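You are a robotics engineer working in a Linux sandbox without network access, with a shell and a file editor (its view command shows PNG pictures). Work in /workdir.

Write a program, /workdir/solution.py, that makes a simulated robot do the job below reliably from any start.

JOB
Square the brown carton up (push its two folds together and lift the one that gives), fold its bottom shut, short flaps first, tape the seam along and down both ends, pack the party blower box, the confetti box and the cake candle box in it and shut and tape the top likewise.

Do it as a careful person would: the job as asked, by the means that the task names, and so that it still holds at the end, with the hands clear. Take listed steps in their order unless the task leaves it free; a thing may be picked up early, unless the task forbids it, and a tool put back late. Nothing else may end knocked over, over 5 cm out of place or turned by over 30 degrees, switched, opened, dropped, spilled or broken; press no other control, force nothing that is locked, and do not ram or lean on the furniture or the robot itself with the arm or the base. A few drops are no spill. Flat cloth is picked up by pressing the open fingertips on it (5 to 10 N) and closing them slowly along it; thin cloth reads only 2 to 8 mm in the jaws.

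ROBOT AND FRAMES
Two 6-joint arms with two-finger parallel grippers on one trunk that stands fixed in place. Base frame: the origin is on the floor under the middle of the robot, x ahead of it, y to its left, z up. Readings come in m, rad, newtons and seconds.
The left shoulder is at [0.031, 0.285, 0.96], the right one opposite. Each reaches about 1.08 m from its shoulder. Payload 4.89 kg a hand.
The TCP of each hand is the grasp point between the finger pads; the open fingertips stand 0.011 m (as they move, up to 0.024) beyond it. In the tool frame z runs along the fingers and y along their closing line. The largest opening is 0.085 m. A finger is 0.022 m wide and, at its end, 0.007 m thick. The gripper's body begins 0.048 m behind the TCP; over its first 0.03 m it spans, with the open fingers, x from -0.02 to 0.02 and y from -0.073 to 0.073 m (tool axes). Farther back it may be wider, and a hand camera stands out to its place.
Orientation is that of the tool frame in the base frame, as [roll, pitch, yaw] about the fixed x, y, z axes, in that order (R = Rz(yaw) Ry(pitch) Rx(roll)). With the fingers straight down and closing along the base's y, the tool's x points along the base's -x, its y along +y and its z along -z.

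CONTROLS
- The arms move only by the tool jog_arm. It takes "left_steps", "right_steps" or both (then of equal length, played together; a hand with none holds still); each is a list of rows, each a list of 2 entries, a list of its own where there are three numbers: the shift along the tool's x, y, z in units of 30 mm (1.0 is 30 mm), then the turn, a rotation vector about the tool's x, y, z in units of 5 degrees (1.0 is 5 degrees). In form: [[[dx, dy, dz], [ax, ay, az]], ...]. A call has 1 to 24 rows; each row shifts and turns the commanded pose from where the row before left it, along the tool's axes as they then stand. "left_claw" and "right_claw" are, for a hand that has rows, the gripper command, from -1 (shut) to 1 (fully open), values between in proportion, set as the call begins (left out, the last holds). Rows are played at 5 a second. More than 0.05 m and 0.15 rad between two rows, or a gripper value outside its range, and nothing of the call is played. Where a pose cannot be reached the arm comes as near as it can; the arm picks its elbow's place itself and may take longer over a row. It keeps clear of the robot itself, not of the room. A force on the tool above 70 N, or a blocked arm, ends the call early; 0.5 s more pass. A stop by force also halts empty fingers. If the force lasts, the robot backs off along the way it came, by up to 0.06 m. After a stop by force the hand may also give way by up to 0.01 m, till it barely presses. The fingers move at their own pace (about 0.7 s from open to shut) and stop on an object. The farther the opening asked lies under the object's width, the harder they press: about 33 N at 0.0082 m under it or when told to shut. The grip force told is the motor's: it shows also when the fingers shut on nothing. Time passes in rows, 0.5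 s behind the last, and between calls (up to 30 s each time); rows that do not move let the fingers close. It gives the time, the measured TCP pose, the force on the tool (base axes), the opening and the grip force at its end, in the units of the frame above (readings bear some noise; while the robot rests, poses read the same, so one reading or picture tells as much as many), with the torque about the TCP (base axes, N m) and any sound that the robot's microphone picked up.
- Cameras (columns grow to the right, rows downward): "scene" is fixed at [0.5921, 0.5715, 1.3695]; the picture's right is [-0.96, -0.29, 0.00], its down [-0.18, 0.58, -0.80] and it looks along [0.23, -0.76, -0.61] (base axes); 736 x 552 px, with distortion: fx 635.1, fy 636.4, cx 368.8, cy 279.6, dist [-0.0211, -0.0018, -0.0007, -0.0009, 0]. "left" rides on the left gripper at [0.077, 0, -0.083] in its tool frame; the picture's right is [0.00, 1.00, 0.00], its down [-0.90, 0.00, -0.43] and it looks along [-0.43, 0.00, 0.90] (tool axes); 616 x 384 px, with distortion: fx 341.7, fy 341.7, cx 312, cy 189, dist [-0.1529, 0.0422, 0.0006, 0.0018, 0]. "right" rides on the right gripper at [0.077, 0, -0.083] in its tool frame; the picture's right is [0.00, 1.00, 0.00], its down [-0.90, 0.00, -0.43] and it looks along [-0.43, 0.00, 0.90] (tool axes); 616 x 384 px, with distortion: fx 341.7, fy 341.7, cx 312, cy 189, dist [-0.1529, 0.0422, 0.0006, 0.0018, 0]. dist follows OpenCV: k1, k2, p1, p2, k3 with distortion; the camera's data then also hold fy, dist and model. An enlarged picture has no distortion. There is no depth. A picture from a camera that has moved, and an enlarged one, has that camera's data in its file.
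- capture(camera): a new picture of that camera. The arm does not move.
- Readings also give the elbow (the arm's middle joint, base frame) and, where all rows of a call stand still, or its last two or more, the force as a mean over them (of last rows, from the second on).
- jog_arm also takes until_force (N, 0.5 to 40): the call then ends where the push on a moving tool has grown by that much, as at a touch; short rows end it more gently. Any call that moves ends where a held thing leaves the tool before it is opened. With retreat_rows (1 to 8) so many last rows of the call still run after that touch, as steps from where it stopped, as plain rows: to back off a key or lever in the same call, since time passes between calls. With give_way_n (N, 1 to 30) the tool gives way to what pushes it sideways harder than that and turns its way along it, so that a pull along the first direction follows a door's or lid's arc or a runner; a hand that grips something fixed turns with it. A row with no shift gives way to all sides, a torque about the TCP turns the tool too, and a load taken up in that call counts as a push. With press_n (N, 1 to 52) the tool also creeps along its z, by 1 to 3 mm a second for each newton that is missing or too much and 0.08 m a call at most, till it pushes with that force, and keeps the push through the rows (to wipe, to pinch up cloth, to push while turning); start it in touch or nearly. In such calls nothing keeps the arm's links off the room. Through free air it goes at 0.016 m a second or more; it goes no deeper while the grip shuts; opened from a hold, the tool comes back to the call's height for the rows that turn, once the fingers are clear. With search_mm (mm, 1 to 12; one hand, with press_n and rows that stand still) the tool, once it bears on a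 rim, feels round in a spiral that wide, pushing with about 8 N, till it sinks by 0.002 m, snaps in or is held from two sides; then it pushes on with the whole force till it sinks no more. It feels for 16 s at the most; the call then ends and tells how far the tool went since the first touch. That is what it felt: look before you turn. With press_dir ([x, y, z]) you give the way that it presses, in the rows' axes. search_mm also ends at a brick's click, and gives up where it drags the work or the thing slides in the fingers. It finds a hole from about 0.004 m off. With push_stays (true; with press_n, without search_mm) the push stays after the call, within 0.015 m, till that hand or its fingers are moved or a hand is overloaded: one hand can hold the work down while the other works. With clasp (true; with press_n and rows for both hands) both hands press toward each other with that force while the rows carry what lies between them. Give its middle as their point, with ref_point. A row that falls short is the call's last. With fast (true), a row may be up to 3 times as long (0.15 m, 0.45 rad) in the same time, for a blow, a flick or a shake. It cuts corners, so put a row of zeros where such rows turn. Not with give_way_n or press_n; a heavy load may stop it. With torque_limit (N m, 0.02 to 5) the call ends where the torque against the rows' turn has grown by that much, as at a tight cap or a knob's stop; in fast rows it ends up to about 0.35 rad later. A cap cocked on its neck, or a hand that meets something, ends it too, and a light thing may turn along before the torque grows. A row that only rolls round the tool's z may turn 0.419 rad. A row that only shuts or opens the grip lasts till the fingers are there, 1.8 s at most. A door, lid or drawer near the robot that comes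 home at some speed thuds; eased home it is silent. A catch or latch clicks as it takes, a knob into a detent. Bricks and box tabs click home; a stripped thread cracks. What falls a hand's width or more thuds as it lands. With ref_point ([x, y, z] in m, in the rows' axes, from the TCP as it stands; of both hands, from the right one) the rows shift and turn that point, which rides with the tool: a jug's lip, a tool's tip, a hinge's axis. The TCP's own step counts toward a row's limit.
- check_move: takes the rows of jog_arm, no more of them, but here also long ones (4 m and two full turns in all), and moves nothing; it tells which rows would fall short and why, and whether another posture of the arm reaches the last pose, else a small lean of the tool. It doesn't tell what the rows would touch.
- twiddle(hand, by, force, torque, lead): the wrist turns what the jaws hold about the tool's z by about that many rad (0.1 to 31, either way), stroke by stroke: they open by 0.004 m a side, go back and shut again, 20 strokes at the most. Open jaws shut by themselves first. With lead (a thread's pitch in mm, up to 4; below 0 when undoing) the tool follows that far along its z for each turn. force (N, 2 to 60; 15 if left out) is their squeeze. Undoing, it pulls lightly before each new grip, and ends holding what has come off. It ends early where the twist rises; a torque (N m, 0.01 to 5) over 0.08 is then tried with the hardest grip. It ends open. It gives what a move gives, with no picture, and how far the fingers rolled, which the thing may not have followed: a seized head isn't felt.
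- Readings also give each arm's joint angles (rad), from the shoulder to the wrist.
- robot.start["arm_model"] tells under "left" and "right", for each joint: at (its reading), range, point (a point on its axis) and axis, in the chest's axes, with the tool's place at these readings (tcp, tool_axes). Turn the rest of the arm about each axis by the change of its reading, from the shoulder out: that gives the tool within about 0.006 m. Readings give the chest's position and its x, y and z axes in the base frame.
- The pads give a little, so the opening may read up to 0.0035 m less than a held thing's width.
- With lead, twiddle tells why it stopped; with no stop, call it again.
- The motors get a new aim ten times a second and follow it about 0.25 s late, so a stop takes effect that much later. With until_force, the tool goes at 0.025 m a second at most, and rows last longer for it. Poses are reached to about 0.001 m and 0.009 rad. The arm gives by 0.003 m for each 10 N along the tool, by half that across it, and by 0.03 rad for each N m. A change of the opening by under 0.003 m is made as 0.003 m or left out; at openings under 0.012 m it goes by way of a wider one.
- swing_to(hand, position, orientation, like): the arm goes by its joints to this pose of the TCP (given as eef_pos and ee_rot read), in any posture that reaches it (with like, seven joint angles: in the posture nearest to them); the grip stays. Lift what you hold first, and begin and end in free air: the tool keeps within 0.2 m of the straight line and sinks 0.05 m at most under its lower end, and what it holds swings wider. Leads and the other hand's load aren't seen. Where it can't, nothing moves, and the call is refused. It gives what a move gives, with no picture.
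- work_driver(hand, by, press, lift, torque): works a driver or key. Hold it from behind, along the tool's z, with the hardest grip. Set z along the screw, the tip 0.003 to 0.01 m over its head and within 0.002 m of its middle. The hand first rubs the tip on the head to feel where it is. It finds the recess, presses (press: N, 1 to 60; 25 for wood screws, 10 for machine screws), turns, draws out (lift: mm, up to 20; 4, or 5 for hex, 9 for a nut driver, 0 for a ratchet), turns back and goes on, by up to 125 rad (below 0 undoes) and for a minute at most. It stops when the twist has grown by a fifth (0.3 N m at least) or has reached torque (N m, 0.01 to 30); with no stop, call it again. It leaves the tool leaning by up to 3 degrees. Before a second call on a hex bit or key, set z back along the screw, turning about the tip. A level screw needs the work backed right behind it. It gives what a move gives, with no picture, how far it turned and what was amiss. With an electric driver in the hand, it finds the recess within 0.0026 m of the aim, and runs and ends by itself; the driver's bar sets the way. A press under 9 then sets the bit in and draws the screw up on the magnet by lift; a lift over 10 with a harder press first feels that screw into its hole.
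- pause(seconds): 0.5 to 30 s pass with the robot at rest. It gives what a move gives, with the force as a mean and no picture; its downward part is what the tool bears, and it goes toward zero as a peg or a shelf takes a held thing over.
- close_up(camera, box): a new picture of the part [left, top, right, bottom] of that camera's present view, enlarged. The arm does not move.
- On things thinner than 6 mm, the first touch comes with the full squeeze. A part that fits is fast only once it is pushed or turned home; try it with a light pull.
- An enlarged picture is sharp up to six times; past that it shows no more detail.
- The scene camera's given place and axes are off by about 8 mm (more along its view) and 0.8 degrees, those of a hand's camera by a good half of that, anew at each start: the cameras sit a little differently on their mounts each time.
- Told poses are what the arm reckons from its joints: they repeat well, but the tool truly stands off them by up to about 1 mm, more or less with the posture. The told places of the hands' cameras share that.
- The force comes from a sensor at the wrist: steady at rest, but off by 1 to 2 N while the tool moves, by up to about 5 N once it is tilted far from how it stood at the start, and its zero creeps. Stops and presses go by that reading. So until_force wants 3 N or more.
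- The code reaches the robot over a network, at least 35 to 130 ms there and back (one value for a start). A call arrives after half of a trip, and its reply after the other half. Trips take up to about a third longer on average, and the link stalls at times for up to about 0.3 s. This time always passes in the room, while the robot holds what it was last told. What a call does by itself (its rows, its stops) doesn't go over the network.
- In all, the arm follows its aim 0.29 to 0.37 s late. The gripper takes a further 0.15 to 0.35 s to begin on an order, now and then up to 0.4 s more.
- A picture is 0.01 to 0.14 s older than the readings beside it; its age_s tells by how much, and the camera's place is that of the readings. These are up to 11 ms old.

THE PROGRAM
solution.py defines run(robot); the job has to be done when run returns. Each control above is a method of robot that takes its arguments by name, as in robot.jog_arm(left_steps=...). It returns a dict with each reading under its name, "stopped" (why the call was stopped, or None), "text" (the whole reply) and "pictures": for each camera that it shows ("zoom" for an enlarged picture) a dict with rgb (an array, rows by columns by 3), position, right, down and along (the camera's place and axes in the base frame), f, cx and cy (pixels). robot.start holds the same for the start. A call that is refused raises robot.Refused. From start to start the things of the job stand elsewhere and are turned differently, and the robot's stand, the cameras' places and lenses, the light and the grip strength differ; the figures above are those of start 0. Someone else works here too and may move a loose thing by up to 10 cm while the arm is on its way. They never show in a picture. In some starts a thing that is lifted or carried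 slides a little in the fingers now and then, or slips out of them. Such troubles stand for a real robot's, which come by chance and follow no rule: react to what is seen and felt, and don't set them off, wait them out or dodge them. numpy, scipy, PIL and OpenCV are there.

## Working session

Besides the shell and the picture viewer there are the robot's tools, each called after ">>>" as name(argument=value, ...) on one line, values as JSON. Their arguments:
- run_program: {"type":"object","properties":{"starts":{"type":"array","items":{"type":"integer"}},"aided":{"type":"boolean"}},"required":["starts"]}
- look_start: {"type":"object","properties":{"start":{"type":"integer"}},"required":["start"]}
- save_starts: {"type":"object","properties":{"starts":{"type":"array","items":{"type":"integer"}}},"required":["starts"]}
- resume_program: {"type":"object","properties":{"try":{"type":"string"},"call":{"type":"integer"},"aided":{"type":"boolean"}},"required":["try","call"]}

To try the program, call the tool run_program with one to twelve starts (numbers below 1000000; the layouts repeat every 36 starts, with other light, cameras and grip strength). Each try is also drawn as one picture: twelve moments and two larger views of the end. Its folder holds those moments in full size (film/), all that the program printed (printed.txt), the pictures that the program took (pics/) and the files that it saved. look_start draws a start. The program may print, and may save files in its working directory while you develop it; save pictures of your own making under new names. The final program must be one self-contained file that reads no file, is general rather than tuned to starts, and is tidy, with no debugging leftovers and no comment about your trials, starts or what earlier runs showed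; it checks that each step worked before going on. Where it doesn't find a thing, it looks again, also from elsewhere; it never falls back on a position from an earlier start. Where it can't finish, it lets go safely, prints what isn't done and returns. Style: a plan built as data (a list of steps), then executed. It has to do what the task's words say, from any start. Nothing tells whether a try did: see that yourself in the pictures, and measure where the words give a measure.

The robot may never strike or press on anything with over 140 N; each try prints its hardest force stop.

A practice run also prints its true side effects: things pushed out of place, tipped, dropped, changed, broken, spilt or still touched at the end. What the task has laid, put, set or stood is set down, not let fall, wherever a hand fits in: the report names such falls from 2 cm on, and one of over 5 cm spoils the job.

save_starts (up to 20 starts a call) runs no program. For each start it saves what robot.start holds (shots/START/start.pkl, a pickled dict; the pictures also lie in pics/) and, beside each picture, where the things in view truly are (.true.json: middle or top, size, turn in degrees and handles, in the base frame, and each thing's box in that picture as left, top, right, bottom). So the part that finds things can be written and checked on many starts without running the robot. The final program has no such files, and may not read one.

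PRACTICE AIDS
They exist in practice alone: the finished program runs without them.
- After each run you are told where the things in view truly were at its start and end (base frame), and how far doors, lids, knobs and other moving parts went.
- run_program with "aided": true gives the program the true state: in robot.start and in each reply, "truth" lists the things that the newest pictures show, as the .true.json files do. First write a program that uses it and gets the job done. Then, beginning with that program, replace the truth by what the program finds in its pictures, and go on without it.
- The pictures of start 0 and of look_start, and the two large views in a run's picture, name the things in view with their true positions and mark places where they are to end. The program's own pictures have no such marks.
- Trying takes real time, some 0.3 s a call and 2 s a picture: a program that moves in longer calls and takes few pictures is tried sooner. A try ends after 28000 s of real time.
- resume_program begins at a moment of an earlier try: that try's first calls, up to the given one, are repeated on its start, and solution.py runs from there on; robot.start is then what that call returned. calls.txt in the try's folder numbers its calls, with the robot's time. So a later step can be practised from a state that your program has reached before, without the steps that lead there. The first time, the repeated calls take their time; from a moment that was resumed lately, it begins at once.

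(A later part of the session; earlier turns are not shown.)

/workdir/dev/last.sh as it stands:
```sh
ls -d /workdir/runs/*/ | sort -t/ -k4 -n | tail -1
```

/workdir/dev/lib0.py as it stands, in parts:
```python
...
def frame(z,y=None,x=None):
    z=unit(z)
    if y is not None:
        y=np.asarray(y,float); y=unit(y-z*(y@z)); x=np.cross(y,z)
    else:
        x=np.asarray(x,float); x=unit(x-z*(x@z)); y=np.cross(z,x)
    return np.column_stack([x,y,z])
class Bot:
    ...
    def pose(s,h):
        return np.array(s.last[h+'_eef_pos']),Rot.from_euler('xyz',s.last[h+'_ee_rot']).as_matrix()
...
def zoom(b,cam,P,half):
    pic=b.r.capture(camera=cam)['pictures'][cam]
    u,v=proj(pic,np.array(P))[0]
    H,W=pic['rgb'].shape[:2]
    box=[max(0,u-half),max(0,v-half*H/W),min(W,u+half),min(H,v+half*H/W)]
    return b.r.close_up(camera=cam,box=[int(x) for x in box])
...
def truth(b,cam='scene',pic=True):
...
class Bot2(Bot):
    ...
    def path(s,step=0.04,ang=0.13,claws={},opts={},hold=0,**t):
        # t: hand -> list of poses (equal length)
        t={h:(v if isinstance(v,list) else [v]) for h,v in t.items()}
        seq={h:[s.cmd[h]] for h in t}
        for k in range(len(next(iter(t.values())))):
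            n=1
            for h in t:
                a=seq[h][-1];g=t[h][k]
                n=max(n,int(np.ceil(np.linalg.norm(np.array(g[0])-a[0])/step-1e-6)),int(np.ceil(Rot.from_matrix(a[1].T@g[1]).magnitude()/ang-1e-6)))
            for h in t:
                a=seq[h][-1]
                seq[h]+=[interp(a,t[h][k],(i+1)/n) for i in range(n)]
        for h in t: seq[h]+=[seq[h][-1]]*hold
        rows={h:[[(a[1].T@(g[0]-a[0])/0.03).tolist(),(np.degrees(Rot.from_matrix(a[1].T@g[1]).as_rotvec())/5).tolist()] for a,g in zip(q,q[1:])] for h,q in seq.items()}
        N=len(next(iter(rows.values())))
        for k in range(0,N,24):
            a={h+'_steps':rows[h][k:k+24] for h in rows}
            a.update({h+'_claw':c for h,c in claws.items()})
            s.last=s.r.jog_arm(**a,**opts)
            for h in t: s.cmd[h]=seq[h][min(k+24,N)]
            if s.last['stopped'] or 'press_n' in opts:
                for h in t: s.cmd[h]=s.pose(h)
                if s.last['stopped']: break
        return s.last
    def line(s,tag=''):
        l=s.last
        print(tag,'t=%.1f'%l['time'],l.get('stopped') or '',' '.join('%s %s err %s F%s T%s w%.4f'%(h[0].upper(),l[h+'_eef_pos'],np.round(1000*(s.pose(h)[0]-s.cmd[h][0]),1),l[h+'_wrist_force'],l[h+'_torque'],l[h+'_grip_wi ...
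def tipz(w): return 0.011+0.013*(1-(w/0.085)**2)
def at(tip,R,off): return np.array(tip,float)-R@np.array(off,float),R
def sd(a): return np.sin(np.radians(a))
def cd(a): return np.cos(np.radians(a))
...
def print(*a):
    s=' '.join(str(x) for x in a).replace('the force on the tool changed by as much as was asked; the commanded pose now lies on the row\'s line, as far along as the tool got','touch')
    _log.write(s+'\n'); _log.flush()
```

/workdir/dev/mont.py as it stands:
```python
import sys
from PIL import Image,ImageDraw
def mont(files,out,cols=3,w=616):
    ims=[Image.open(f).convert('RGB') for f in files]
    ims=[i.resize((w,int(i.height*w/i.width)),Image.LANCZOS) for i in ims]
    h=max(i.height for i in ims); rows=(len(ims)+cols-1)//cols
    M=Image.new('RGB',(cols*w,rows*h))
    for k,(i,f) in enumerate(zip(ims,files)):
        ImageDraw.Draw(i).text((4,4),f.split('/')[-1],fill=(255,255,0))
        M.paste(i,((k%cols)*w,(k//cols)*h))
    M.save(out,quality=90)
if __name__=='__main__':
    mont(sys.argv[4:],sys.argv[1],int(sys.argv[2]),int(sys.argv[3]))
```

>>> run_program(starts=[9], aided=true)

```text
start 9: the program ran to its end; ended at 22 s after 18 calls; force stops 0; side effects: party carton right is still touched; party carton left is still touched; picture: runs/010_start9/film.png
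truly, at the start (base frame, m): brown carton middle [0.78, -0.185, 0.742], turned -90.0 degrees; party blower box middle [0.714, 0.096, 0.768], turned -5.0 degrees; brown carton inside top [0.735, -0.185, 0.818], turned -90.0 degrees; confetti box middle [0.719, 0.191, 0.767], turned -1.0 degrees; cake candle box middle [0.709, 0.001, 0.763], turned -5.0 degrees; brown carton back bottom flap middle [0.691, -0.335, 0.751], turned to 0.0 degrees (shut 90.0, open 0.0); brown carton back wall middle [0.78, -0.335, 0.751], turned to 178.0 degrees (shut 90.0, open 0.0); order board middle [0.714, 0.096, 0.745], turned -3.0 degrees; red tape gun middle [0.791, -0.58, 0.769], turned 0.0 degrees; brown carton back top flap middle [0.869, -0.335, 0.751], turned to 0.0 degrees (shut 90.0, open 0.0); brown carton front bottom flap middle [0.691, -0.185, 0.742], turned to 0.0 degrees (shut 90.0, open 0.0); brown carton left bottom flap middle [0.695, -0.15, 0.748], turned to 0.0 degrees (shut 90.0, open 0.0); brown carton left wall middle [0.78, -0.15, 0.748], turned to 2.0 degrees (shut 90.0, open 0.0); brown carton front top flap middle [0.869, -0.185, 0.742], turned to 0.0 degrees (shut 90.0, open 0.0); brown carton left top flap middle [0.865, -0.15, 0.748], turned to 0.0 degrees (shut 90.0, open 0.0)
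truly, at the end (base frame, m): brown carton middle [0.781, -0.225, 0.751], turned -90.0 degrees; party blower box middle [0.714, 0.096, 0.768], turned -5.0 degrees; brown carton inside top [0.736, -0.218, 0.827], turned -90.0 degrees; confetti box middle [0.719, 0.191, 0.767], turned -1.0 degrees; cake candle box middle [0.709, 0.001, 0.763], turned -5.0 degrees; brown carton left wall middle [0.781, -0.189, 0.754], turned to 2.0 degrees (shut 90.0, open 0.0); brown carton right wall middle [0.78, -0.409, 0.769], turned to 2.0 degrees (shut 90.0, open 0.0); red tape gun middle [0.791, -0.58, 0.769], turned 0.0 degrees; brown carton left bottom flap middle [0.696, -0.189, 0.754], turned to 0.0 degrees (shut 90.0, open 0.0); brown carton left top flap middle [0.866, -0.19, 0.754], turned to 0.0 degrees (shut 90.0, open 0.0); brown carton right bottom flap middle [0.695, -0.409, 0.769], turned to -0.0 degrees (shut 90.0, open 0.0); brown carton back wall middle [0.78, -0.374, 0.772], turned to 178.0 degrees (shut 90.0, open 0.0); brown carton right top flap middle [0.865, -0.409, 0.769], turned to -0.0 degrees (shut 90.0, open 0.0); brown carton front bottom flap middle [0.692, -0.225, 0.751], turned to 0.0 degrees (shut 90.0, open 0.0); brown carton front top flap middle [0.87, -0.225, 0.751], turned to 0.0 degrees (shut 90.0, open 0.0); brown carton back bottom flap middle [0.691, -0.373, 0.772], turned to 0.0 degrees (shut 90.0, open 0.0)
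truly, parts that move: brown carton back bottom flap turns from 90 (shut) to 0 (open) degrees: 0 at the start, 0 to 0 on the way, 0 at the end; brown carton back wall turns from 90 (shut) to 0 (open) degrees: 178 at the start, 178 to 178 on the way, 178 at the end; brown carton back top flap turns from 90 (shut) to 0 (open) degrees: 0 at the start, 0 to 0 on the way, 0 at the end; brown carton front bottom flap turns from 90 (shut) to 0 (open) degrees: 0 at the start, 0 to 0 on the way, 0 at the end; brown carton left bottom flap turns from 90 (shut) to 0 (open) degrees: 0 at the start, 0 to 0 on the way, 0 at the end; brown carton left wall turns from 90 (shut) to 0 (open) degrees: 2 at the start, 2 to 2 on the way, 2 at the end; brown carton front top flap turns from 90 (shut) to 0 (open) degrees: 0 at the start, 0 to 0 on the way, 0 at the end; brown carton left top flap turns from 90 (shut) to 0 (open) degrees: 0 at the start, 0 to 0 on the way, 0 at the end
```

```bash
cd $(sh /workdir/dev/last.sh); cut -c1-330 log.txt | sed 's/ | red tape.*//; s/ T\[[^]]*\]//g'; cd pics; python3 /workdir/dev/mont.py /workdir/v/a.jpg 3 600 $(ls *scene.png | sed -n '7p;12p;14p')
```

```text
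 t=3.3  L [0.7801, -0.0775, 0.8695] err [ 0.1 -0.5 -0. ] F[-0.3, 0.1, 0.1] w0.0505 R [0.7797, -0.2709, 0.8691] err [-0.3  0.1 -0.4] F[0.2, 0.0, 0.5] w0.0505
on carton t=6.1 stopped in row 4 (right hand): touch L [0.7802, -0.0772, 0.8696] err [ 0.2 -0.2  0.1] F[0.1, 0.2, 0.1] w0.0505 R [0.7802, -0.271, 0.7729] err [0. 0. 0.] F[0.1, 0.2, 2.1] w0.0505
 t=7.5  L [0.78, -0.0772, 0.8698] err [ 0.  -0.2  0.3] F[0.1, 0.0, 0.2] w0.0505 R [0.7804, -0.271, 0.7727] err [0.2 0.  4.8] F[-1.8, 0.1, 10.6] w0.0508
dragged t=8.8  L [0.7801, -0.0772, 0.8698] err [ 0.1 -0.2  0.3] F[0.3, 0.1, 0.5] w0.0505 R [0.7806, -0.2937, 0.7728] err [0.4 2.3 4.9] F[0.5, 4.9, 10.1] w0.0508
  T: bbf 0 | brown carton [0.78, -0.208, 0.742] yaw -90.0 tilt 0 | btf 0 | bw 178 | fbf 0 | ftf 0 | lbf 0 | ltf 0 | lw 2
 t=12.1  L [0.7798, -0.0775, 0.7745] err [-0.2 -0.5 -0. ] F[0.2, -0.1, 0.6] w0.0505 R [0.7796, -0.4902, 0.7739] err [-0.4 -0.2 -0.6] F[0.1, 0.0, 0.6] w0.0505
touch table t=13.7 stopped in row 5 (left hand): touch L [0.7802, -0.0776, 0.761] err [0. 0. 0.] F[-0.1, 0.4, 1.4] w0.0505 R [0.7795, -0.4902, 0.7739] err [-0.5 -0.2 -0.6] F[0.2, -0.1, 0.5] w0.0505
[ 0.7802 -0.0886  0.7415]
 t=14.7  L [0.7793, -0.0768, 0.7622] err [-0.7  0.2 -0.3] F[0.3, -0.1, 0.6] w0.0505 R [0.7795, -0.4899, 0.7621] err [-0.5  0.1 -0.4] F[0.1, -0.1, 0.7] w0.0505
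push t=17.4 stopped in row 11 (left hand): touch L [0.7794, -0.1009, 0.7619] err [0. 0. 0.] F[0.1, 0.5, 0.1] w0.0505 R [0.7796, -0.4922, 0.7623] err [-0.4 -2.2 -0.2] F[0.3, -0.8, 0.2] w0.0505
-0.11186099716221647
  T: bbf 0 | brown carton [0.781, -0.222, 0.742] yaw -90.0 tilt 0 | btf 0 | bw 178 | fbf 0 | ftf 0 | lbf 0 | ltf 0 | lw 2
4 t=18.8  L [0.7803, -0.1011, 0.763] err [0.3 1.1 0.5] F[-0.1, 1.8, 0.1] w0.0505 R [0.7798, -0.4922, 0.7677] err [-0.2 -2.2 -0. ] F[0.3, -1.5, -0.5] w0.0505
  T: bbf 0 | brown carton [0.781, -0.222, 0.743] yaw -90.0 tilt 0 | btf 0 | bw 178 | fbf 0 | ftf 0 | lbf 0 | ltf 0 | lw 2
8 t=20.5  L [0.7799, -0.1016, 0.7627] err [-0.1  1.7  0.2] F[-0.2, 3.3, -0.1] w0.0505 R [0.7795, -0.4927, 0.7775] err [-0.5 -2.7 -0.6] F[0.2, -3.5, 0.0] w0.0505
  T: bbf 0 | brown carton [0.781, -0.223, 0.745] yaw -90.0 tilt 2 | btf 0 | bw 178 | fbf 0 | ftf 0 | lbf 0 | ltf 0 | lw 2
15 t=22.1  L [0.78, -0.1043, 0.7625] err [ 0.   2.7 -0. ] F[0.6, 7.2, 0.9] w0.0505 R [0.779, -0.4938, 0.7956] err [-1.  -3.8 -0.5] F[0.3, -5.8, -0.4] w0.0505
  T: bbf 0 | brown carton [0.781, -0.225, 0.751] yaw -90.0 tilt 5 | btf 0 | bw 178 | fbf 0 | ftf 0 | lbf 0 | ltf 0 | lw 2Traceback (most recent call last):
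  File "/workdir/dev/mont.py", line 13, in <module>
    mont(sys.argv[4:],sys.argv[1],int(sys.argv[2]),int(sys.argv[3]))
    ~~~~^^^^^^^^^^^^^^^^^^^^^^^^^^^^^^^^^^^^^^^^^^^^^^^^^^^^^^^^^^^^
  File "/workdir/dev/mont.py", line 6, in mont
    h=max(i.height for i in ims); rows=(len(ims)+cols-1)//cols
ValueError: max() iterable argument is empty
```

```bash
cd /workdir/dev && python3 - <<'E'
s=open('lib0.py').read()
s=s.replace("""                for h in t: s.cmd[h]=s.pose(h)
""","""                for h in (s.cmd if s.last['stopped'] else t): s.cmd[h]=s.pose(h)
""")
open('lib0.py','w').write(s)
E
cat > e1.py <<'E'
def run(robot):
    b=Bot2(robot)
    def L(y,z,a): return at([0.78,y,z],frame([0.0,-sd(a),-cd(a)],x=[0,1,0]),[-0.011,0,tipz(0.05)])
    def Rr(y,z,a=0): return at([0.78,y,z],frame([0,sd(a),-cd(a)],x=[0,-1,0]),[-0.011,0,tipz(0.05)])
    b.path(left=L(-0.088,0.85,0),right=Rr(-0.26,0.85),claws=dict(left=0.18,right=0.18)); b.line()
    b.path(right=[Rr(-0.26,0.765),Rr(-0.26,0.7485)])
    b.path(right=Rr(-0.285,0.7485),step=0.01); b.line('dragged')
    b.path(right=[Rr(-0.285,0.78),Rr(-0.479,0.78)])
    b.path(left=L(-0.088,0.743,0),right=Rr(-0.479,0.743)); b.line()
    b.path(left=L(-0.13,0.743,0),opts=dict(until_force=6),step=0.003); b.line('push')
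    p,R=b.pose('left'); y0=(p+R@[-0.011,0,tipz(0.05)])[1]; print(y0)
    p,R=b.pose('right'); y1=(p+R@[-0.011,0,tipz(0.05)])[1]; print(y1)
    for k in range(1,10):
        b.path(left=L(y0-0.002*k,0.743,0),right=Rr(y1,0.743+0.001*k),step=0.01,hold=2); b.line(k)
        T=truth(b,pic=k==1)
E
cat lib0.py e1.py > ../solution.py; cat > show.sh <<'E'
cd $(sh /workdir/dev/last.sh); cut -c1-400 log.txt | sed 's/ | red tape.*//; s/ T\[[^]]*\]//g; s/brown carton/C/; s/ [a-z][tb]f -*0 |//g'
E
```

```text
(no output)
```

>>> run_program(starts=[9], aided=true)

```text
start 9: the program ran to its end; ended at 24 s after 16 calls; force stops 0; side effects: party carton is still touched; party carton right is still touched; party carton back is still touched; party carton left is still touched; picture: runs/011_start9/film.png
truly, at the start (base frame, m): brown carton middle [0.78, -0.185, 0.742], turned -90.0 degrees; party blower box middle [0.714, 0.096, 0.768], turned -5.0 degrees; brown carton inside top [0.735, -0.185, 0.818], turned -90.0 degrees; confetti box middle [0.719, 0.191, 0.767], turned -1.0 degrees; cake candle box middle [0.709, 0.001, 0.763], turned -5.0 degrees; brown carton back bottom flap middle [0.691, -0.335, 0.751], turned to 0.0 degrees (shut 90.0, open 0.0); brown carton back wall middle [0.78, -0.335, 0.751], turned to 178.0 degrees (shut 90.0, open 0.0); order board middle [0.714, 0.096, 0.745], turned -3.0 degrees; red tape gun middle [0.791, -0.58, 0.769], turned 0.0 degrees; brown carton back top flap middle [0.869, -0.335, 0.751], turned to 0.0 degrees (shut 90.0, open 0.0); brown carton front bottom flap middle [0.691, -0.185, 0.742], turned to 0.0 degrees (shut 90.0, open 0.0); brown carton left bottom flap middle [0.695, -0.15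, 0.748], turned to 0.0 degrees (shut 90.0, open 0.0); brown carton left wall middle [0.78, -0.15, 0.748], turned to 2.0 degrees (shut 90.0, open 0.0); brown carton front top flap middle [0.869, -0.185, 0.742], turned to 0.0 degrees (shut 90.0, open 0.0); brown carton left top flap middle [0.865, -0.15, 0.748], turned to 0.0 degrees (shut 90.0, open 0.0)
truly, at the end (base frame, m): brown carton middle [0.783, -0.23, 0.745], turned -90.0 degrees; party blower box middle [0.714, 0.096, 0.768], turned -5.0 degrees; brown carton inside top [0.738, -0.228, 0.821], turned -90.0 degrees; confetti box middle [0.719, 0.191, 0.767], turned -1.0 degrees; cake candle box middle [0.709, 0.001, 0.763], turned -5.0 degrees; red tape gun middle [0.791, -0.58, 0.769], turned 0.0 degrees; brown carton left wall middle [0.783, -0.195, 0.75], turned to 2.0 degrees (shut 90.0, open 0.0); brown carton right wall middle [0.782, -0.415, 0.752], turned to 2.0 degrees (shut 90.0, open 0.0); brown carton left bottom flap middle [0.698, -0.195, 0.75], turned to 0.0 degrees (shut 90.0, open 0.0); brown carton right bottom flap middle [0.697, -0.415, 0.752], turned to -0.0 degrees (shut 90.0, open 0.0); brown carton left top flap middle [0.868, -0.195, 0.75], turned to 0.0 degrees (shut 90.0, open 0.0); brown carton back wall middle [0.782, -0.38, 0.758], turned to 178.0 degrees (shut 90.0, open 0.0); brown carton right top flap middle [0.867, -0.415, 0.752], turned to -0.0 degrees (shut 90.0, open 0.0); brown carton back bottom flap middle [0.693, -0.38, 0.758], turned to 0.0 degrees (shut 90.0, open 0.0); brown carton front bottom flap middle [0.694, -0.23, 0.745], turned to 0.0 degrees (shut 90.0, open 0.0); brown carton front top flap middle [0.871, -0.23, 0.745], turned to 0.0 degrees (shut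 90.0, open 0.0)
truly, parts that move: brown carton back bottom flap turns from 90 (shut) to 0 (open) degrees: 0 at the start, 0 to 0 on the way, 0 at the end; brown carton back wall turns from 90 (shut) to 0 (open) degrees: 178 at the start, 178 to 178 on the way, 178 at the end; brown carton back top flap turns from 90 (shut) to 0 (open) degrees: 0 at the start, 0 to 0 on the way, 0 at the end; brown carton front bottom flap turns from 90 (shut) to 0 (open) degrees: 0 at the start, 0 to 0 on the way, 0 at the end; brown carton left bottom flap turns from 90 (shut) to 0 (open) degrees: 0 at the start, 0 to 0 on the way, 0 at the end; brown carton left wall turns from 90 (shut) to 0 (open) degrees: 2 at the start, 2 to 2 on the way, 2 at the end; brown carton front top flap turns from 90 (shut) to 0 (open) degrees: 0 at the start, 0 to 0 on the way, 0 at the end; brown carton left top flap turns from 90 (shut) to 0 (open) degrees: 0 at the start, 0 to 0 on the way, 0 at the end
```

```bash
sh /workdir/dev/show.sh
```

```text
 t=3.3  L [0.78, -0.077, 0.8694] err [ 0.   0.  -0.1] F[-0.1, 0.4, 0.3] w0.0505 R [0.7796, -0.2706, 0.8691] err [-0.4  0.4 -0.4] F[0.1, 0.0, 0.8] w0.0505
dragged t=6.2  L [0.7799, -0.0769, 0.8699] err [-0.1  0.1  0.4] F[-0.1, -0.2, 0.4] w0.0505 R [0.7807, -0.2938, 0.7726] err [0.7 2.2 4.6] F[0.2, 5.1, 11.1] w0.0512
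 t=9.4  L [0.78, -0.0775, 0.7628] err [ 0.  -0.5  0.3] F[-0.2, 0.2, -0.3] w0.0505 R [0.7799, -0.4897, 0.7627] err [-0.1  0.3  0.2] F[0.1, 0.2, 0.3] w0.0505
push t=12.1 stopped in row 11 (left hand): touch L [0.7805, -0.1006, 0.7629] err [0. 0. 0.] F[0.1, 0.6, 0.2] w0.0505 R [0.7796, -0.4916, 0.7626] err [0. 0. 0.] F[0.2, -1.0, 0.1] w0.0505
-0.11146313831934034
-0.4805999859582383
1 t=13.4  L [0.7805, -0.1013, 0.7625] err [ 0.5  1.2 -0. ] F[0.3, 3.4, 0.7] w0.0505 R [0.7799, -0.4924, 0.7633] err [-0.1 -0.8 -0.2] F[0.3, -3.4, -0.1] w0.0505
  T: C [0.781, -0.222, 0.742] yaw -90.0 tilt 0 | bw 178 | lw 2
2 t=14.8  L [0.7804, -0.102, 0.7624] err [ 0.4  2.5 -0.1] F[0.2, 6.1, 1.4] w0.0505 R [0.7799, -0.4933, 0.7644] err [-0.1 -1.7 -0.1] F[0.0, -6.0, -0.3] w0.0505
  T: C [0.781, -0.223, 0.742] yaw -90.0 tilt 0 | bw 178 | lw 2
3 t=16.2  L [0.7803, -0.1035, 0.7624] err [ 0.3  3.  -0.1] F[0.7, 8.3, 1.4] w0.0505 R [0.78, -0.4947, 0.7657] err [ 0.  -3.1  0.2] F[-0.4, -7.8, -0.1] w0.0505
  T: C [0.781, -0.225, 0.743] yaw -90.0 tilt 0 | bw 178 | lw 2
4 t=17.5  L [0.781, -0.1047, 0.7626] err [1.  3.8 0.1] F[0.3, 10.4, 0.4] w0.0505 R [0.7804, -0.4956, 0.767] err [ 0.4 -4.   0.5] F[0.0, -10.1, 0.0] w0.0505
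  T: C [0.782, -0.226, 0.743] yaw -90.0 tilt 1 | bw 178 | lw 2
5 t=18.8  L [0.7811, -0.1056, 0.7626] err [1.1 4.9 0.1] F[0.2, 13.1, 1.1] w0.0505 R [0.7802, -0.4965, 0.7678] err [ 0.2 -4.9  0.3] F[-0.1, -12.6, -0.4] w0.0505
  T: C [0.782, -0.227, 0.743] yaw -90.0 tilt 1 | bw 178 | lw 2
6 t=20.1  L [0.7813, -0.1067, 0.7627] err [1.3 5.8 0.2] F[0.0, 16.1, 1.4] w0.0505 R [0.7803, -0.4974, 0.7691] err [ 0.3 -5.8  0.6] F[0.1, -15.4, 0.0] w0.0505
  T: C [0.782, -0.228, 0.744] yaw -90.0 tilt 1 | bw 178 | lw 2
7 t=21.4  L [0.7816, -0.1072, 0.7627] err [1.6 7.3 0.2] F[-0.4, 17.9, 1.6] w0.0505 R [0.7807, -0.4976, 0.77] err [ 0.7 -6.   0.5] F[0.6, -16.7, 0.2] w0.0505
  T: C [0.782, -0.228, 0.744] yaw -90.0 tilt 1 | bw 178 | lw 2
8 t=22.8  L [0.7817, -0.1086, 0.7625] err [ 1.7  7.9 -0. ] F[0.9, 20.3, 2.1] w0.0505 R [0.7804, -0.4989, 0.7715] err [ 0.4 -7.3  1. ] F[0.2, -19.9, 0.4] w0.0505
  T: C [0.782, -0.229, 0.744] yaw -90.0 tilt 1 | bw 178 | lw 2
9 t=24.1  L [0.782, -0.1097, 0.7628] err [2.  8.8 0.3] F[0.6, 22.7, 2.5] w0.0505 R [0.7801, -0.4999, 0.7727] err [ 0.1 -8.3  1.2] F[-0.1, -21.9, 0.3] w0.0505
  T: C [0.783, -0.23, 0.745] yaw -90.0 tilt 2 | bw 178 | lw 2
```

```bash
cd /workdir/dev && cat > e1.py <<'E'
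def run(robot):
    b=Bot2(robot)
    def L(y,z,a=0): return at([0.78,y,z],frame([0.0,-sd(a),-cd(a)],x=[0,1,0]),[-0.011,0,tipz(0.05)])
    def Rr(y,z,a=0): return at([0.78,y,z],frame([0,sd(a),-cd(a)],x=[0,-1,0]),[-0.011,0,tipz(0.05)])
    b.path(left=L(-0.088,0.85,0),right=Rr(-0.26,0.85),claws=dict(left=0.18,right=0.18)); b.line()
    b.path(right=[Rr(-0.26,0.765),Rr(-0.26,0.7485)])
    b.path(right=Rr(-0.285,0.7485),step=0.01); b.line('dragged')
    b.path(right=[Rr(-0.285,0.78),Rr(-0.479,0.78)])
    b.path(left=L(-0.088,0.743,0),right=Rr(-0.479,0.743)); b.line()
    b.path(left=L(-0.13,0.743,0),opts=dict(until_force=6),step=0.003); b.line('push')
    p,R=b.pose('left'); y0=(p+R@[-0.011,0,tipz(0.05)])[1]; print(y0)
    p,R=b.pose('right'); y1=(p+R@[-0.011,0,tipz(0.05)])[1]; print(y1)
    T=truth(b)
    for k in range(3,13):
        b.path(left=L(y0-0.002*k,0.743,0),right=Rr(y1+0.002*k,0.743),step=0.01,hold=2); b.line(k)
        T=truth(b,pic=False)
        if b.last['stopped'] or T['brown carton left wall']['now']>4: break
    zoom(b,'scene',[0.78,-0.47,0.745],60)
    zoom(b,'right',[0.78,-0.47,0.745],100)
E
cat lib0.py e1.py > ../solution.py
```

```text
(no output)
```

>>> run_program(starts=[9], aided=true)

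```text
start 9: the program ran to its end; ended at 26 s after 21 calls; force stops 0; side effects: party carton is still touched; party carton back is still touched; party carton left is still touched; picture: runs/012_start9/film.png
truly, at the start (base frame, m): brown carton middle [0.78, -0.185, 0.742], turned -90.0 degrees; party blower box middle [0.714, 0.096, 0.768], turned -5.0 degrees; brown carton inside top [0.735, -0.185, 0.818], turned -90.0 degrees; confetti box middle [0.719, 0.191, 0.767], turned -1.0 degrees; cake candle box middle [0.709, 0.001, 0.763], turned -5.0 degrees; brown carton back bottom flap middle [0.691, -0.335, 0.751], turned to 0.0 degrees (shut 90.0, open 0.0); brown carton back wall middle [0.78, -0.335, 0.751], turned to 178.0 degrees (shut 90.0, open 0.0); order board middle [0.714, 0.096, 0.745], turned -3.0 degrees; red tape gun middle [0.791, -0.58, 0.769], turned 0.0 degrees; brown carton back top flap middle [0.869, -0.335, 0.751], turned to 0.0 degrees (shut 90.0, open 0.0); brown carton front bottom flap middle [0.691, -0.185, 0.742], turned to 0.0 degrees (shut 90.0, open 0.0); brown carton left bottom flap middle [0.695, -0.15, 0.748], turned to 0.0 degrees (shut 90.0, open 0.0); brown carton left wall middle [0.78, -0.15, 0.748], turned to 2.0 degrees (shut 90.0, open 0.0); brown carton front top flap middle [0.869, -0.185, 0.742], turned to 0.0 degrees (shut 90.0, open 0.0); brown carton left top flap middle [0.865, -0.15, 0.748], turned to 0.0 degrees (shut 90.0, open 0.0)
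truly, at the end (base frame, m): brown carton middle [0.783, -0.244, 0.746], turned -90.0 degrees; party blower box middle [0.714, 0.096, 0.768], turned -5.0 degrees; brown carton inside top [0.738, -0.247, 0.822], turned -90.0 degrees; confetti box middle [0.719, 0.191, 0.767], turned -1.0 degrees; cake candle box middle [0.709, 0.001, 0.763], turned -5.0 degrees; brown carton right wall middle [0.783, -0.43, 0.742], turned to 2.0 degrees (shut 90.0, open 0.0); brown carton back wall middle [0.783, -0.394, 0.749], turned to 178.0 degrees (shut 90.0, open 0.0); brown carton left wall middle [0.783, -0.209, 0.753], turned to 2.0 degrees (shut 90.0, open 0.0); brown carton right bottom flap middle [0.698, -0.429, 0.742], turned to 0.0 degrees (shut 90.0, open 0.0); red tape gun middle [0.791, -0.58, 0.769], turned 0.0 degrees; brown carton back bottom flap middle [0.694, -0.395, 0.749], turned to 0.0 degrees (shut 90.0, open 0.0); brown carton left bottom flap middle [0.698, -0.21, 0.753], turned to 0.0 degrees (shut 90.0, open 0.0); brown carton back top flap middle [0.872, -0.394, 0.749], turned to 0.0 degrees (shut 90.0, open 0.0); brown carton left top flap middle [0.868, -0.209, 0.753], turned to 0.0 degrees (shut 90.0, open 0.0); brown carton front bottom flap middle [0.694, -0.244, 0.746], turned to 0.0 degrees (shut 90.0, open 0.0); brown carton front top flap middle [0.872, -0.244, 0.746], turned to 0.0 degrees (shut 90.0, open 0.0)
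truly, parts that move: brown carton back bottom flap turns from 90 (shut) to 0 (open) degrees: 0 at the start, 0 to 0 on the way, 0 at the end; brown carton back wall turns from 90 (shut) to 0 (open) degrees: 178 at the start, 178 to 178 on the way, 178 at the end; brown carton back top flap turns from 90 (shut) to 0 (open) degrees: 0 at the start, 0 to 0 on the way, 0 at the end; brown carton front bottom flap turns from 90 (shut) to 0 (open) degrees: 0 at the start, 0 to 0 on the way, 0 at the end; brown carton left bottom flap turns from 90 (shut) to 0 (open) degrees: 0 at the start, 0 to 0 on the way, 0 at the end; brown carton left wall turns from 90 (shut) to 0 (open) degrees: 2 at the start, 2 to 2 on the way, 2 at the end; brown carton front top flap turns from 90 (shut) to 0 (open) degrees: 0 at the start, 0 to 0 on the way, 0 at the end; brown carton left top flap turns from 90 (shut) to 0 (open) degrees: 0 at the start, 0 to 0 on the way, 0 at the end
```

```bash
sh /workdir/dev/show.sh | tail -22
```

```text
-0.4816390192860915
  T: C [0.782, -0.228, 0.746] yaw -90.0 tilt 2 | bw 178 | lw 2
3 t=13.4  L [0.7803, -0.1073, 0.7626] err [0.3 5.1 0.1] F[-0.6, 10.9, 3.4] w0.0505 R [0.781, -0.4877, 0.7678] err [ 1.  -1.1  5.3] F[-0.7, -6.9, 10.6] w0.0512
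  T: C [0.782, -0.228, 0.746] yaw -90.0 tilt 2 | bw 178 | lw 2
4 t=14.8  L [0.781, -0.1081, 0.7625] err [ 1.   6.3 -0. ] F[-0.1, 13.0, 3.3] w0.0505 R [0.7811, -0.4856, 0.7677] err [ 1.1 -1.   5.2] F[-1.1, -7.4, 11.8] w0.0512
  T: C [0.782, -0.229, 0.746] yaw -90.0 tilt 2 | bw 178 | lw 2
5 t=16.1  L [0.7805, -0.1101, 0.7626] err [0.5 6.3 0.1] F[-0.6, 13.0, 3.2] w0.0505 R [0.781, -0.4838, 0.7678] err [ 1.  -1.2  5.3] F[-0.9, -7.5, 11.5] w0.0512
  T: C [0.782, -0.231, 0.746] yaw -90.0 tilt 2 | bw 178 | lw 2
6 t=17.4  L [0.781, -0.1121, 0.7629] err [1.  6.3 0.4] F[0.0, 13.4, 3.5] w0.0505 R [0.7814, -0.4818, 0.7679] err [ 1.4 -1.2  5.4] F[-0.3, -7.0, 11.4] w0.0512
  T: C [0.782, -0.233, 0.746] yaw -90.0 tilt 2 | bw 178 | lw 2
7 t=18.7  L [0.7806, -0.1138, 0.7626] err [0.6 6.6 0.1] F[0.5, 13.2, 3.9] w0.0505 R [0.7812, -0.4804, 0.7682] err [ 1.2 -1.8  5.7] F[0.1, -6.5, 10.8] w0.0512
  T: C [0.782, -0.235, 0.746] yaw -90.0 tilt 2 | bw 178 | lw 2
8 t=20.1  L [0.7812, -0.1159, 0.7624] err [ 1.2  6.5 -0.1] F[-0.2, 13.6, 3.4] w0.0505 R [0.7816, -0.4785, 0.7683] err [ 1.6 -1.9  5.8] F[-0.4, -6.7, 11.4] w0.0512
  T: C [0.783, -0.236, 0.746] yaw -90.0 tilt 2 | bw 178 | lw 2
9 t=21.4  L [0.7807, -0.1185, 0.7627] err [0.7 5.9 0.2] F[0.1, 13.4, 2.8] w0.0505 R [0.7815, -0.4761, 0.7681] err [ 1.5 -1.5  5.6] F[0.6, -7.1, 11.8] w0.0512
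  T: C [0.782, -0.239, 0.746] yaw -90.0 tilt 2 | bw 178 | lw 2
10 t=22.7  L [0.7812, -0.1196, 0.7624] err [ 1.2  6.8 -0.1] F[0.1, 13.7, 2.7] w0.0505 R [0.7817, -0.4743, 0.7681] err [ 1.7 -1.7  5.6] F[0.0, -7.4, 12.7] w0.0512
  T: C [0.783, -0.24, 0.746] yaw -90.0 tilt 2 | bw 178 | lw 2
11 t=24.0  L [0.7812, -0.1223, 0.7627] err [1.2 6.1 0.2] F[0.2, 13.1, 3.1] w0.0505 R [0.7816, -0.4719, 0.7684] err [ 1.6 -1.3  5.9] F[0.2, -7.6, 11.5] w0.0512
  T: C [0.783, -0.243, 0.746] yaw -90.0 tilt 2 | bw 178 | lw 2
12 t=25.4  L [0.7814, -0.1236, 0.7627] err [1.4 6.8 0.2] F[1.0, 14.1, 3.8] w0.0505 R [0.7815, -0.471, 0.7684] err [ 1.5 -2.4  5.9] F[-0.1, -8.3, 13.4] w0.0515
  T: C [0.783, -0.244, 0.746] yaw -90.0 tilt 2 | bw 178 | lw 2
```

```bash
cd /workdir/dev && cat > e1.py <<'E'
def run(robot):
    b=Bot2(robot)
    def L(y,z,a=0): return at([0.78,y,z],frame([0.0,-sd(a),-cd(a)],x=[0,1,0]),[-0.011,0,tipz(0.05)])
    def Rr(y,z,a=0): return at([0.78,y,z],frame([0,sd(a),-cd(a)],x=[0,-1,0]),[-0.011,0,tipz(0.05)])
    b.path(left=L(-0.088,0.85,0),right=Rr(-0.26,0.85),claws=dict(left=0.18,right=0.18)); b.line()
    b.path(right=Rr(-0.26,0.765));b.path(right=Rr(-0.26,0.7485))
    b.path(right=Rr(-0.285,0.7485),step=0.01); b.line('dragged')
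    b.path(right=Rr(-0.283,0.78));b.path(right=Rr(-0.479,0.78))
    T=truth(b)
    b.path(left=L(-0.088,0.742,0),right=Rr(-0.479,0.742)); b.line()
    b.path(left=L(-0.13,0.742,0),opts=dict(until_force=6),step=0.003); b.line('push')
    p,R=b.pose('left'); y0=(p+R@[-0.011,0,tipz(0.05)])[1]; print(y0)
    p,R=b.pose('right'); y1=(p+R@[-0.011,0,tipz(0.05)])[1]; print(y1)
    for k in range(3,13):
        b.path(left=L(y0-0.002*k,0.742,0),right=Rr(y1+0.002*k,0.742),step=0.01,hold=2); b.line(k)
        T=truth(b,pic=False)
        if b.last['stopped'] or T['brown carton left wall']['now']>4: break
    zoom(b,'scene',[0.78,-0.47,0.745],60)
    zoom(b,'right',[0.78,-0.47,0.745],100)
E
cat lib0.py e1.py > ../solution.py
```

```text
(no output)
```

>>> run_program(starts=[9], aided=true)

```text
start 9: the program ran to its end; ended at 27 s after 23 calls; force stops 0; side effects: party carton is still touched; party carton right is still touched; party carton back is still touched; party carton left is still touched; picture: runs/013_start9/film.png
truly, at the start (base frame, m): brown carton middle [0.78, -0.185, 0.742], turned -90.0 degrees; party blower box middle [0.714, 0.096, 0.768], turned -5.0 degrees; brown carton inside top [0.735, -0.185, 0.818], turned -90.0 degrees; confetti box middle [0.719, 0.191, 0.767], turned -1.0 degrees; cake candle box middle [0.709, 0.001, 0.763], turned -5.0 degrees; brown carton back bottom flap middle [0.691, -0.335, 0.751], turned to 0.0 degrees (shut 90.0, open 0.0); brown carton back wall middle [0.78, -0.335, 0.751], turned to 178.0 degrees (shut 90.0, open 0.0); order board middle [0.714, 0.096, 0.745], turned -3.0 degrees; red tape gun middle [0.791, -0.58, 0.769], turned 0.0 degrees; brown carton back top flap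 middle [0.869, -0.335, 0.751], turned to 0.0 degrees (shut 90.0, open 0.0); brown carton front bottom flap middle [0.691, -0.185, 0.742], turned to 0.0 degrees (shut 90.0, open 0.0); brown carton left bottom flap middle [0.695, -0.15, 0.748], turned to 0.0 degrees (shut 90.0, open 0.0); brown carton left wall middle [0.78, -0.15, 0.748], turned to 2.0 degrees (shut 90.0, open 0.0); brown carton front top flap middle [0.869, -0.185, 0.742], turned to 0.0 degrees (shut 90.0, open 0.0); brown carton left top flap middle [0.865, -0.15, 0.748], turned to 0.0 degrees (shut 90.0, open 0.0)
truly, at the end (base frame, m): brown carton middle [0.784, -0.221, 0.742], turned -91.0 degrees; party blower box middle [0.714, 0.096, 0.768], turned -5.0 degrees; brown carton inside top [0.74, -0.221, 0.818], turned -91.0 degrees; confetti box middle [0.719, 0.191, 0.767], turned -1.0 degrees; cake candle box middle [0.709, 0.001, 0.763], turned -5.0 degrees; brown carton left wall middle [0.785, -0.186, 0.75], turned to 3.1 degrees (shut 90.0, open 0.0); brown carton right wall middle [0.782, -0.407, 0.746], turned to 3.1 degrees (shut 90.0, open 0.0); red tape gun middle [0.791, -0.58, 0.769], turned 0.0 degrees; brown carton left bottom flap middle [0.7, -0.185, 0.75], turned to 0.0 degrees (shut 90.0, open 0.0); brown carton back wall middle [0.782, -0.371, 0.754], turned to 176.9 degrees (shut 90.0, open 0.0); brown carton left top flap middle [0.87, -0.187, 0.75], turned to 0.0 degrees (shut 90.0, open 0.0); brown carton right bottom flap middle [0.697, -0.405, 0.746], turned to 0.1 degrees (shut 90.0, open 0.0); brown carton right top flap middle [0.867, -0.408, 0.746], turned to -0.0 degrees (shut 90.0, open 0.0); brown carton back bottom flap middle [0.694, -0.37, 0.754], turned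 to 0.0 degrees (shut 90.0, open 0.0); brown carton front bottom flap middle [0.695, -0.22, 0.742], turned to 0.2 degrees (shut 90.0, open 0.0); brown carton back top flap middle [0.871, -0.372, 0.754], turned to 0.0 degrees (shut 90.0, open 0.0)
truly, parts that move: brown carton back bottom flap turns from 90 (shut) to 0 (open) degrees: 0 at the start, 0 to 0 on the way, 0 at the end; brown carton back wall turns from 90 (shut) to 0 (open) degrees: 178 at the start, 176.9 to 178 on the way, 176.9 at the end; brown carton back top flap turns from 90 (shut) to 0 (open) degrees: 0 at the start, 0 to 0 on the way, 0 at the end; brown carton front bottom flap turns from 90 (shut) to 0 (open) degrees: 0 at the start, 0 to 0.2 on the way, 0.2 at the end; brown carton left bottom flap turns from 90 (shut) to 0 (open) degrees: 0 at the start, 0 to 0 on the way, 0 at the end; brown carton left wall turns from 90 (shut) to 0 (open) degrees: 2 at the start, 2 to 3.1 on the way, 3.1 at the end; brown carton front top flap turns from 90 (shut) to 0 (open) degrees: 0 at the start, 0 to 0 on the way, 0 at the end; brown carton left top flap turns from 90 (shut) to 0 (open) degrees: 0 at the start, 0 to 0 on the way, 0 at the end
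```

```bash
sh /workdir/dev/show.sh | tail -26
```

```text
dragged t=6.9  L [0.7798, -0.0768, 0.87] err [-0.2  0.2  0.5] F[0.5, -0.1, 0.3] w0.0505 R [0.7807, -0.294, 0.7726] err [0.7 2.  4.6] F[0.4, 5.2, 10.8] w0.0508
  T: C [0.781, -0.208, 0.742] yaw -90.0 tilt 0 | bw 178 | lw 2
 t=10.9  L [0.7795, -0.0767, 0.7614] err [-0.5  0.3 -0.1] F[0.0, 0.4, 0.8] w0.0505 R [0.7801, -0.4896, 0.762] err [0.1 0.4 0.5] F[-0.3, -0.1, 0.6] w0.0505
push t=13.6 stopped in row 11 (left hand): touch L [0.7798, -0.1002, 0.7615] err [0. 0. 0.] F[0.0, 0.9, -0.1] w0.0505 R [0.7801, -0.4917, 0.7619] err [0. 0. 0.] F[-0.1, -0.4, 0.3] w0.0505
-0.1112000140417617
-0.48075854018197345
3 t=15.0  L [0.7812, -0.1007, 0.7618] err [1.2 5.5 0.3] F[0.2, 15.2, 2.3] w0.0505 R [0.78, -0.4914, 0.7625] err [ 0.  -5.6  1. ] F[0.2, -15.1, -0.2] w0.0505
  T: C [0.782, -0.221, 0.742] yaw -90.0 tilt 0 | bw 178 | lw 2
4 t=16.3  L [0.7819, -0.1007, 0.7617] err [1.9 7.5 0.2] F[-1.2, 20.2, 2.1] w0.0505 R [0.7802, -0.4913, 0.7622] err [ 0.2 -7.5  0.7] F[0.9, -20.7, 0.5] w0.0505
  T: C [0.782, -0.221, 0.742] yaw -90.0 tilt 0 | bw 178 | lw 2
5 t=17.6  L [0.7821, -0.1007, 0.7618] err [2.1 9.5 0.3] F[-1.8, 25.8, 2.8] w0.0505 R [0.7805, -0.4913, 0.7624] err [ 0.5 -9.5  0.9] F[0.8, -25.9, 0.1] w0.0505
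  T: C [0.783, -0.221, 0.742] yaw -90.0 tilt 0 | bw 178 | lw 2
6 t=18.9  L [0.7823, -0.1009, 0.7618] err [ 2.3 11.3  0.3] F[-1.4, 29.2, 2.6] w0.0505 R [0.78, -0.4913, 0.7628] err [  0.  -11.5   1.3] F[1.4, -29.7, 0.2] w0.0505
  T: C [0.783, -0.221, 0.742] yaw -90.0 tilt 0 | bw 178 | lw 2
7 t=20.3  L [0.7825, -0.101, 0.7619] err [ 2.5 13.2  0.4] F[-1.3, 36.2, 3.4] w0.0505 R [0.7806, -0.491, 0.7636] err [  0.6 -13.2   2.1] F[0.7, -34.8, 1.1] w0.0505
  T: C [0.783, -0.221, 0.742] yaw -90.0 tilt 0 | bw 178 | lw 2
8 t=21.6  L [0.7826, -0.1011, 0.7619] err [ 2.6 15.1  0.4] F[-2.3, 40.1, 4.0] w0.0505 R [0.7807, -0.4909, 0.7637] err [  0.7 -15.1   2.2] F[0.8, -40.5, 1.1] w0.0505
  T: C [0.783, -0.221, 0.742] yaw -90.0 tilt 0 | bw 178 | lw 2
9 t=22.9  L [0.7836, -0.1012, 0.7621] err [ 3.6 17.   0.6] F[-2.9, 45.3, 5.5] w0.0505 R [0.7803, -0.4908, 0.7644] err [  0.3 -17.    2.9] F[0.8, -46.1, 1.0] w0.0505
  T: C [0.784, -0.221, 0.742] yaw -91.0 tilt 0 | bw 177 | lw 3
10 t=24.2  L [0.7838, -0.1013, 0.7621] err [ 3.8 18.9  0.6] F[-3.0, 49.6, 5.6] w0.0505 R [0.7804, -0.4908, 0.7642] err [  0.4 -19.    2.7] F[1.1, -49.3, 1.6] w0.0505
  T: C [0.784, -0.221, 0.742] yaw -91.0 tilt 0 | bw 177 | lw 3
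11 t=25.6  L [0.7841, -0.1014, 0.7622] err [ 4.1 20.8  0.7] F[-3.6, 53.4, 6.1] w0.0505 R [0.7801, -0.4905, 0.7648] err [  0.1 -20.7   3.3] F[1.6, -54.4, 1.8] w0.0505
  T: C [0.784, -0.221, 0.742] yaw -91.0 tilt 0 | bw 177 | lw 3
12 t=26.9  L [0.7845, -0.1019, 0.762] err [ 4.5 22.3  0.5] F[-2.8, 58.1, 7.2] w0.0505 R [0.7801, -0.4906, 0.7652] err [  0.1 -22.8   3.7] F[1.6, -58.5, 2.3] w0.0505
  T: C [0.784, -0.221, 0.742] yaw -91.0 tilt 0 | bw 177 | lw 3
```

```bash
cd /workdir/dev && cat > e1.py <<'E'
def run(robot):
    b=Bot2(robot)
    def L(y,z,a=0): return at([0.78,y,z],frame([0.0,-sd(a),-cd(a)],x=[0,1,0]),[-0.011,0,tipz(0.05)])
    def Rr(y,z,a=0): return at([0.78,y,z],frame([0,sd(a),-cd(a)],x=[0,-1,0]),[-0.011,0,tipz(0.05)])
    b.path(left=L(-0.088,0.85,0),right=Rr(-0.26,0.85),claws=dict(left=0.18,right=0.18)); b.line()
    b.path(right=Rr(-0.26,0.765));b.path(right=Rr(-0.26,0.7485))
    b.path(right=Rr(-0.285,0.7485),step=0.01); b.line('dragged')
    b.path(right=Rr(-0.283,0.78));b.path(right=Rr(-0.479,0.78))
    T=truth(b)
    b.path(left=L(-0.088,0.742,0),right=Rr(-0.479,0.742)); b.line()
    b.path(left=L(-0.13,0.742,0),opts=dict(until_force=6),step=0.003); b.line('push')
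    p,R=b.pose('left'); y0=(p+R@[-0.011,0,tipz(0.05)])[1]; print(y0)
    p,R=b.pose('right'); y1=(p+R@[-0.011,0,tipz(0.05)])[1]; print(y1)
    for th,F in [(2,42),(4,42),(7,30),(11,20),(18,12),(30,6),(45,4),(60,3),(75,2),(90,1),(100,1),(105,1)]:
        a=np.clip(th-50,0,38); e=F*0.00038
        b.path(left=L(y0-e-0.15*(1-cd(th)),0.742+0.022*sd(a),a),right=Rr(y1+e,0.742+0.15*(sd(th)-sd(2))),step=0.01,hold=2); b.line(th)
        T=truth(b,pic=th in(45,90,105))
        if th==18 and T['brown carton left wall']['now']<5: return
    b.path(right=(b.cmd['right'][0]+[0,-0.06,0.03],b.cmd['right'][1]),step=0.01); b.line('off'); truth(b)
    robot.pause(seconds=5); truth(b)
    robot.pause(seconds=20); truth(b)
E
cat lib0.py e1.py > ../solution.py
```

```text
(no output)
```

>>> run_program(starts=[9], aided=true)

```text
start 9: the program ran to its end; ended at 63 s after 30 calls; force stops 0; side effects: party carton is still touched; party carton left is still touched; picture: runs/014_start9/film.png
truly, at the start (base frame, m): brown carton middle [0.78, -0.185, 0.742], turned -90.0 degrees; party blower box middle [0.714, 0.096, 0.768], turned -5.0 degrees; brown carton inside top [0.735, -0.185, 0.818], turned -90.0 degrees; confetti box middle [0.719, 0.191, 0.767], turned -1.0 degrees; cake candle box middle [0.709, 0.001, 0.763], turned -5.0 degrees; brown carton back bottom flap middle [0.691, -0.335, 0.751], turned to 0.0 degrees (shut 90.0, open 0.0); brown carton back wall middle [0.78, -0.335, 0.751], turned to 178.0 degrees (shut 90.0, open 0.0); order board middle [0.714, 0.096, 0.745], turned -3.0 degrees; red tape gun middle [0.791, -0.58, 0.769], turned 0.0 degrees; brown carton back top flap middle [0.869, -0.335, 0.751], turned to 0.0 degrees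 (shut 90.0, open 0.0); brown carton front bottom flap middle [0.691, -0.185, 0.742], turned to 0.0 degrees (shut 90.0, open 0.0); brown carton left bottom flap middle [0.695, -0.15, 0.748], turned to 0.0 degrees (shut 90.0, open 0.0); brown carton left wall middle [0.78, -0.15, 0.748], turned to 2.0 degrees (shut 90.0, open 0.0); brown carton front top flap middle [0.869, -0.185, 0.742], turned to 0.0 degrees (shut 90.0, open 0.0); brown carton left top flap middle [0.865, -0.15, 0.748], turned to 0.0 degrees (shut 90.0, open 0.0)
truly, at the end (base frame, m): brown carton middle [0.784, -0.41, 0.754], turned -88.0 degrees; party blower box middle [0.714, 0.096, 0.768], turned -5.0 degrees; confetti box middle [0.719, 0.191, 0.767], turned -1.0 degrees; cake candle box middle [0.709, 0.001, 0.763], turned -5.0 degrees; brown carton left wall middle [0.775, -0.324, 0.83], turned to 71.4 degrees (shut 90.0, open 0.0); brown carton back wall middle [0.776, -0.462, 0.898], turned to 108.6 degrees (shut 90.0, open 0.0); brown carton right wall middle [0.785, -0.547, 0.823], turned to 71.4 degrees (shut 90.0, open 0.0); brown carton left top flap middle [0.86, -0.321, 0.837], turned to 0.0 degrees (shut 90.0, open 0.0); brown carton left bottom flap middle [0.691, -0.328, 0.824], turned to 0.0 degrees (shut 90.0, open 0.0); brown carton back top flap middle [0.864, -0.459, 0.905], turned to 0.0 degrees (shut 90.0, open 0.0); brown carton back bottom flap middle [0.687, -0.466, 0.892], turned to 0.0 degrees (shut 90.0, open 0.0); brown carton right top flap middle [0.869, -0.544, 0.829], turned to -0.0 degrees (shut 90.0, open 0.0); brown carton right bottom flap middle [0.7, -0.551, 0.816], turned to -0.0 degrees (shut 90.0, open 0.0); brown carton front top flap middle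 [0.873, -0.406, 0.761], turned to 0.0 degrees (shut 90.0, open 0.0); brown carton front bottom flap middle [0.696, -0.413, 0.748], turned to 0.2 degrees (shut 90.0, open 0.0); red tape gun middle [0.792, -0.598, 0.769], turned -1.0 degrees
truly, parts that move: brown carton back bottom flap turns from 90 (shut) to 0 (open) degrees: 0 at the start, 0 to 0 on the way, 0 at the end; brown carton back wall turns from 90 (shut) to 0 (open) degrees: 178 at the start, 70 to 178 on the way, 108.6 at the end; brown carton back top flap turns from 90 (shut) to 0 (open) degrees: 0 at the start, 0 to 0 on the way, 0 at the end; brown carton front bottom flap turns from 90 (shut) to 0 (open) degrees: 0 at the start, 0 to 0.2 on the way, 0.2 at the end; brown carton left bottom flap turns from 90 (shut) to 0 (open) degrees: 0 at the start, 0 to 0 on the way, 0 at the end; brown carton left wall turns from 90 (shut) to 0 (open) degrees: 2 at the start, 2 to 110 on the way, 71.4 at the end; brown carton front top flap turns from 90 (shut) to 0 (open) degrees: 0 at the start, 0 to 0 on the way, 0 at the end; brown carton left top flap turns from 90 (shut) to 0 (open) degrees: 0 at the start, 0 to 0 on the way, 0 at the end
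```

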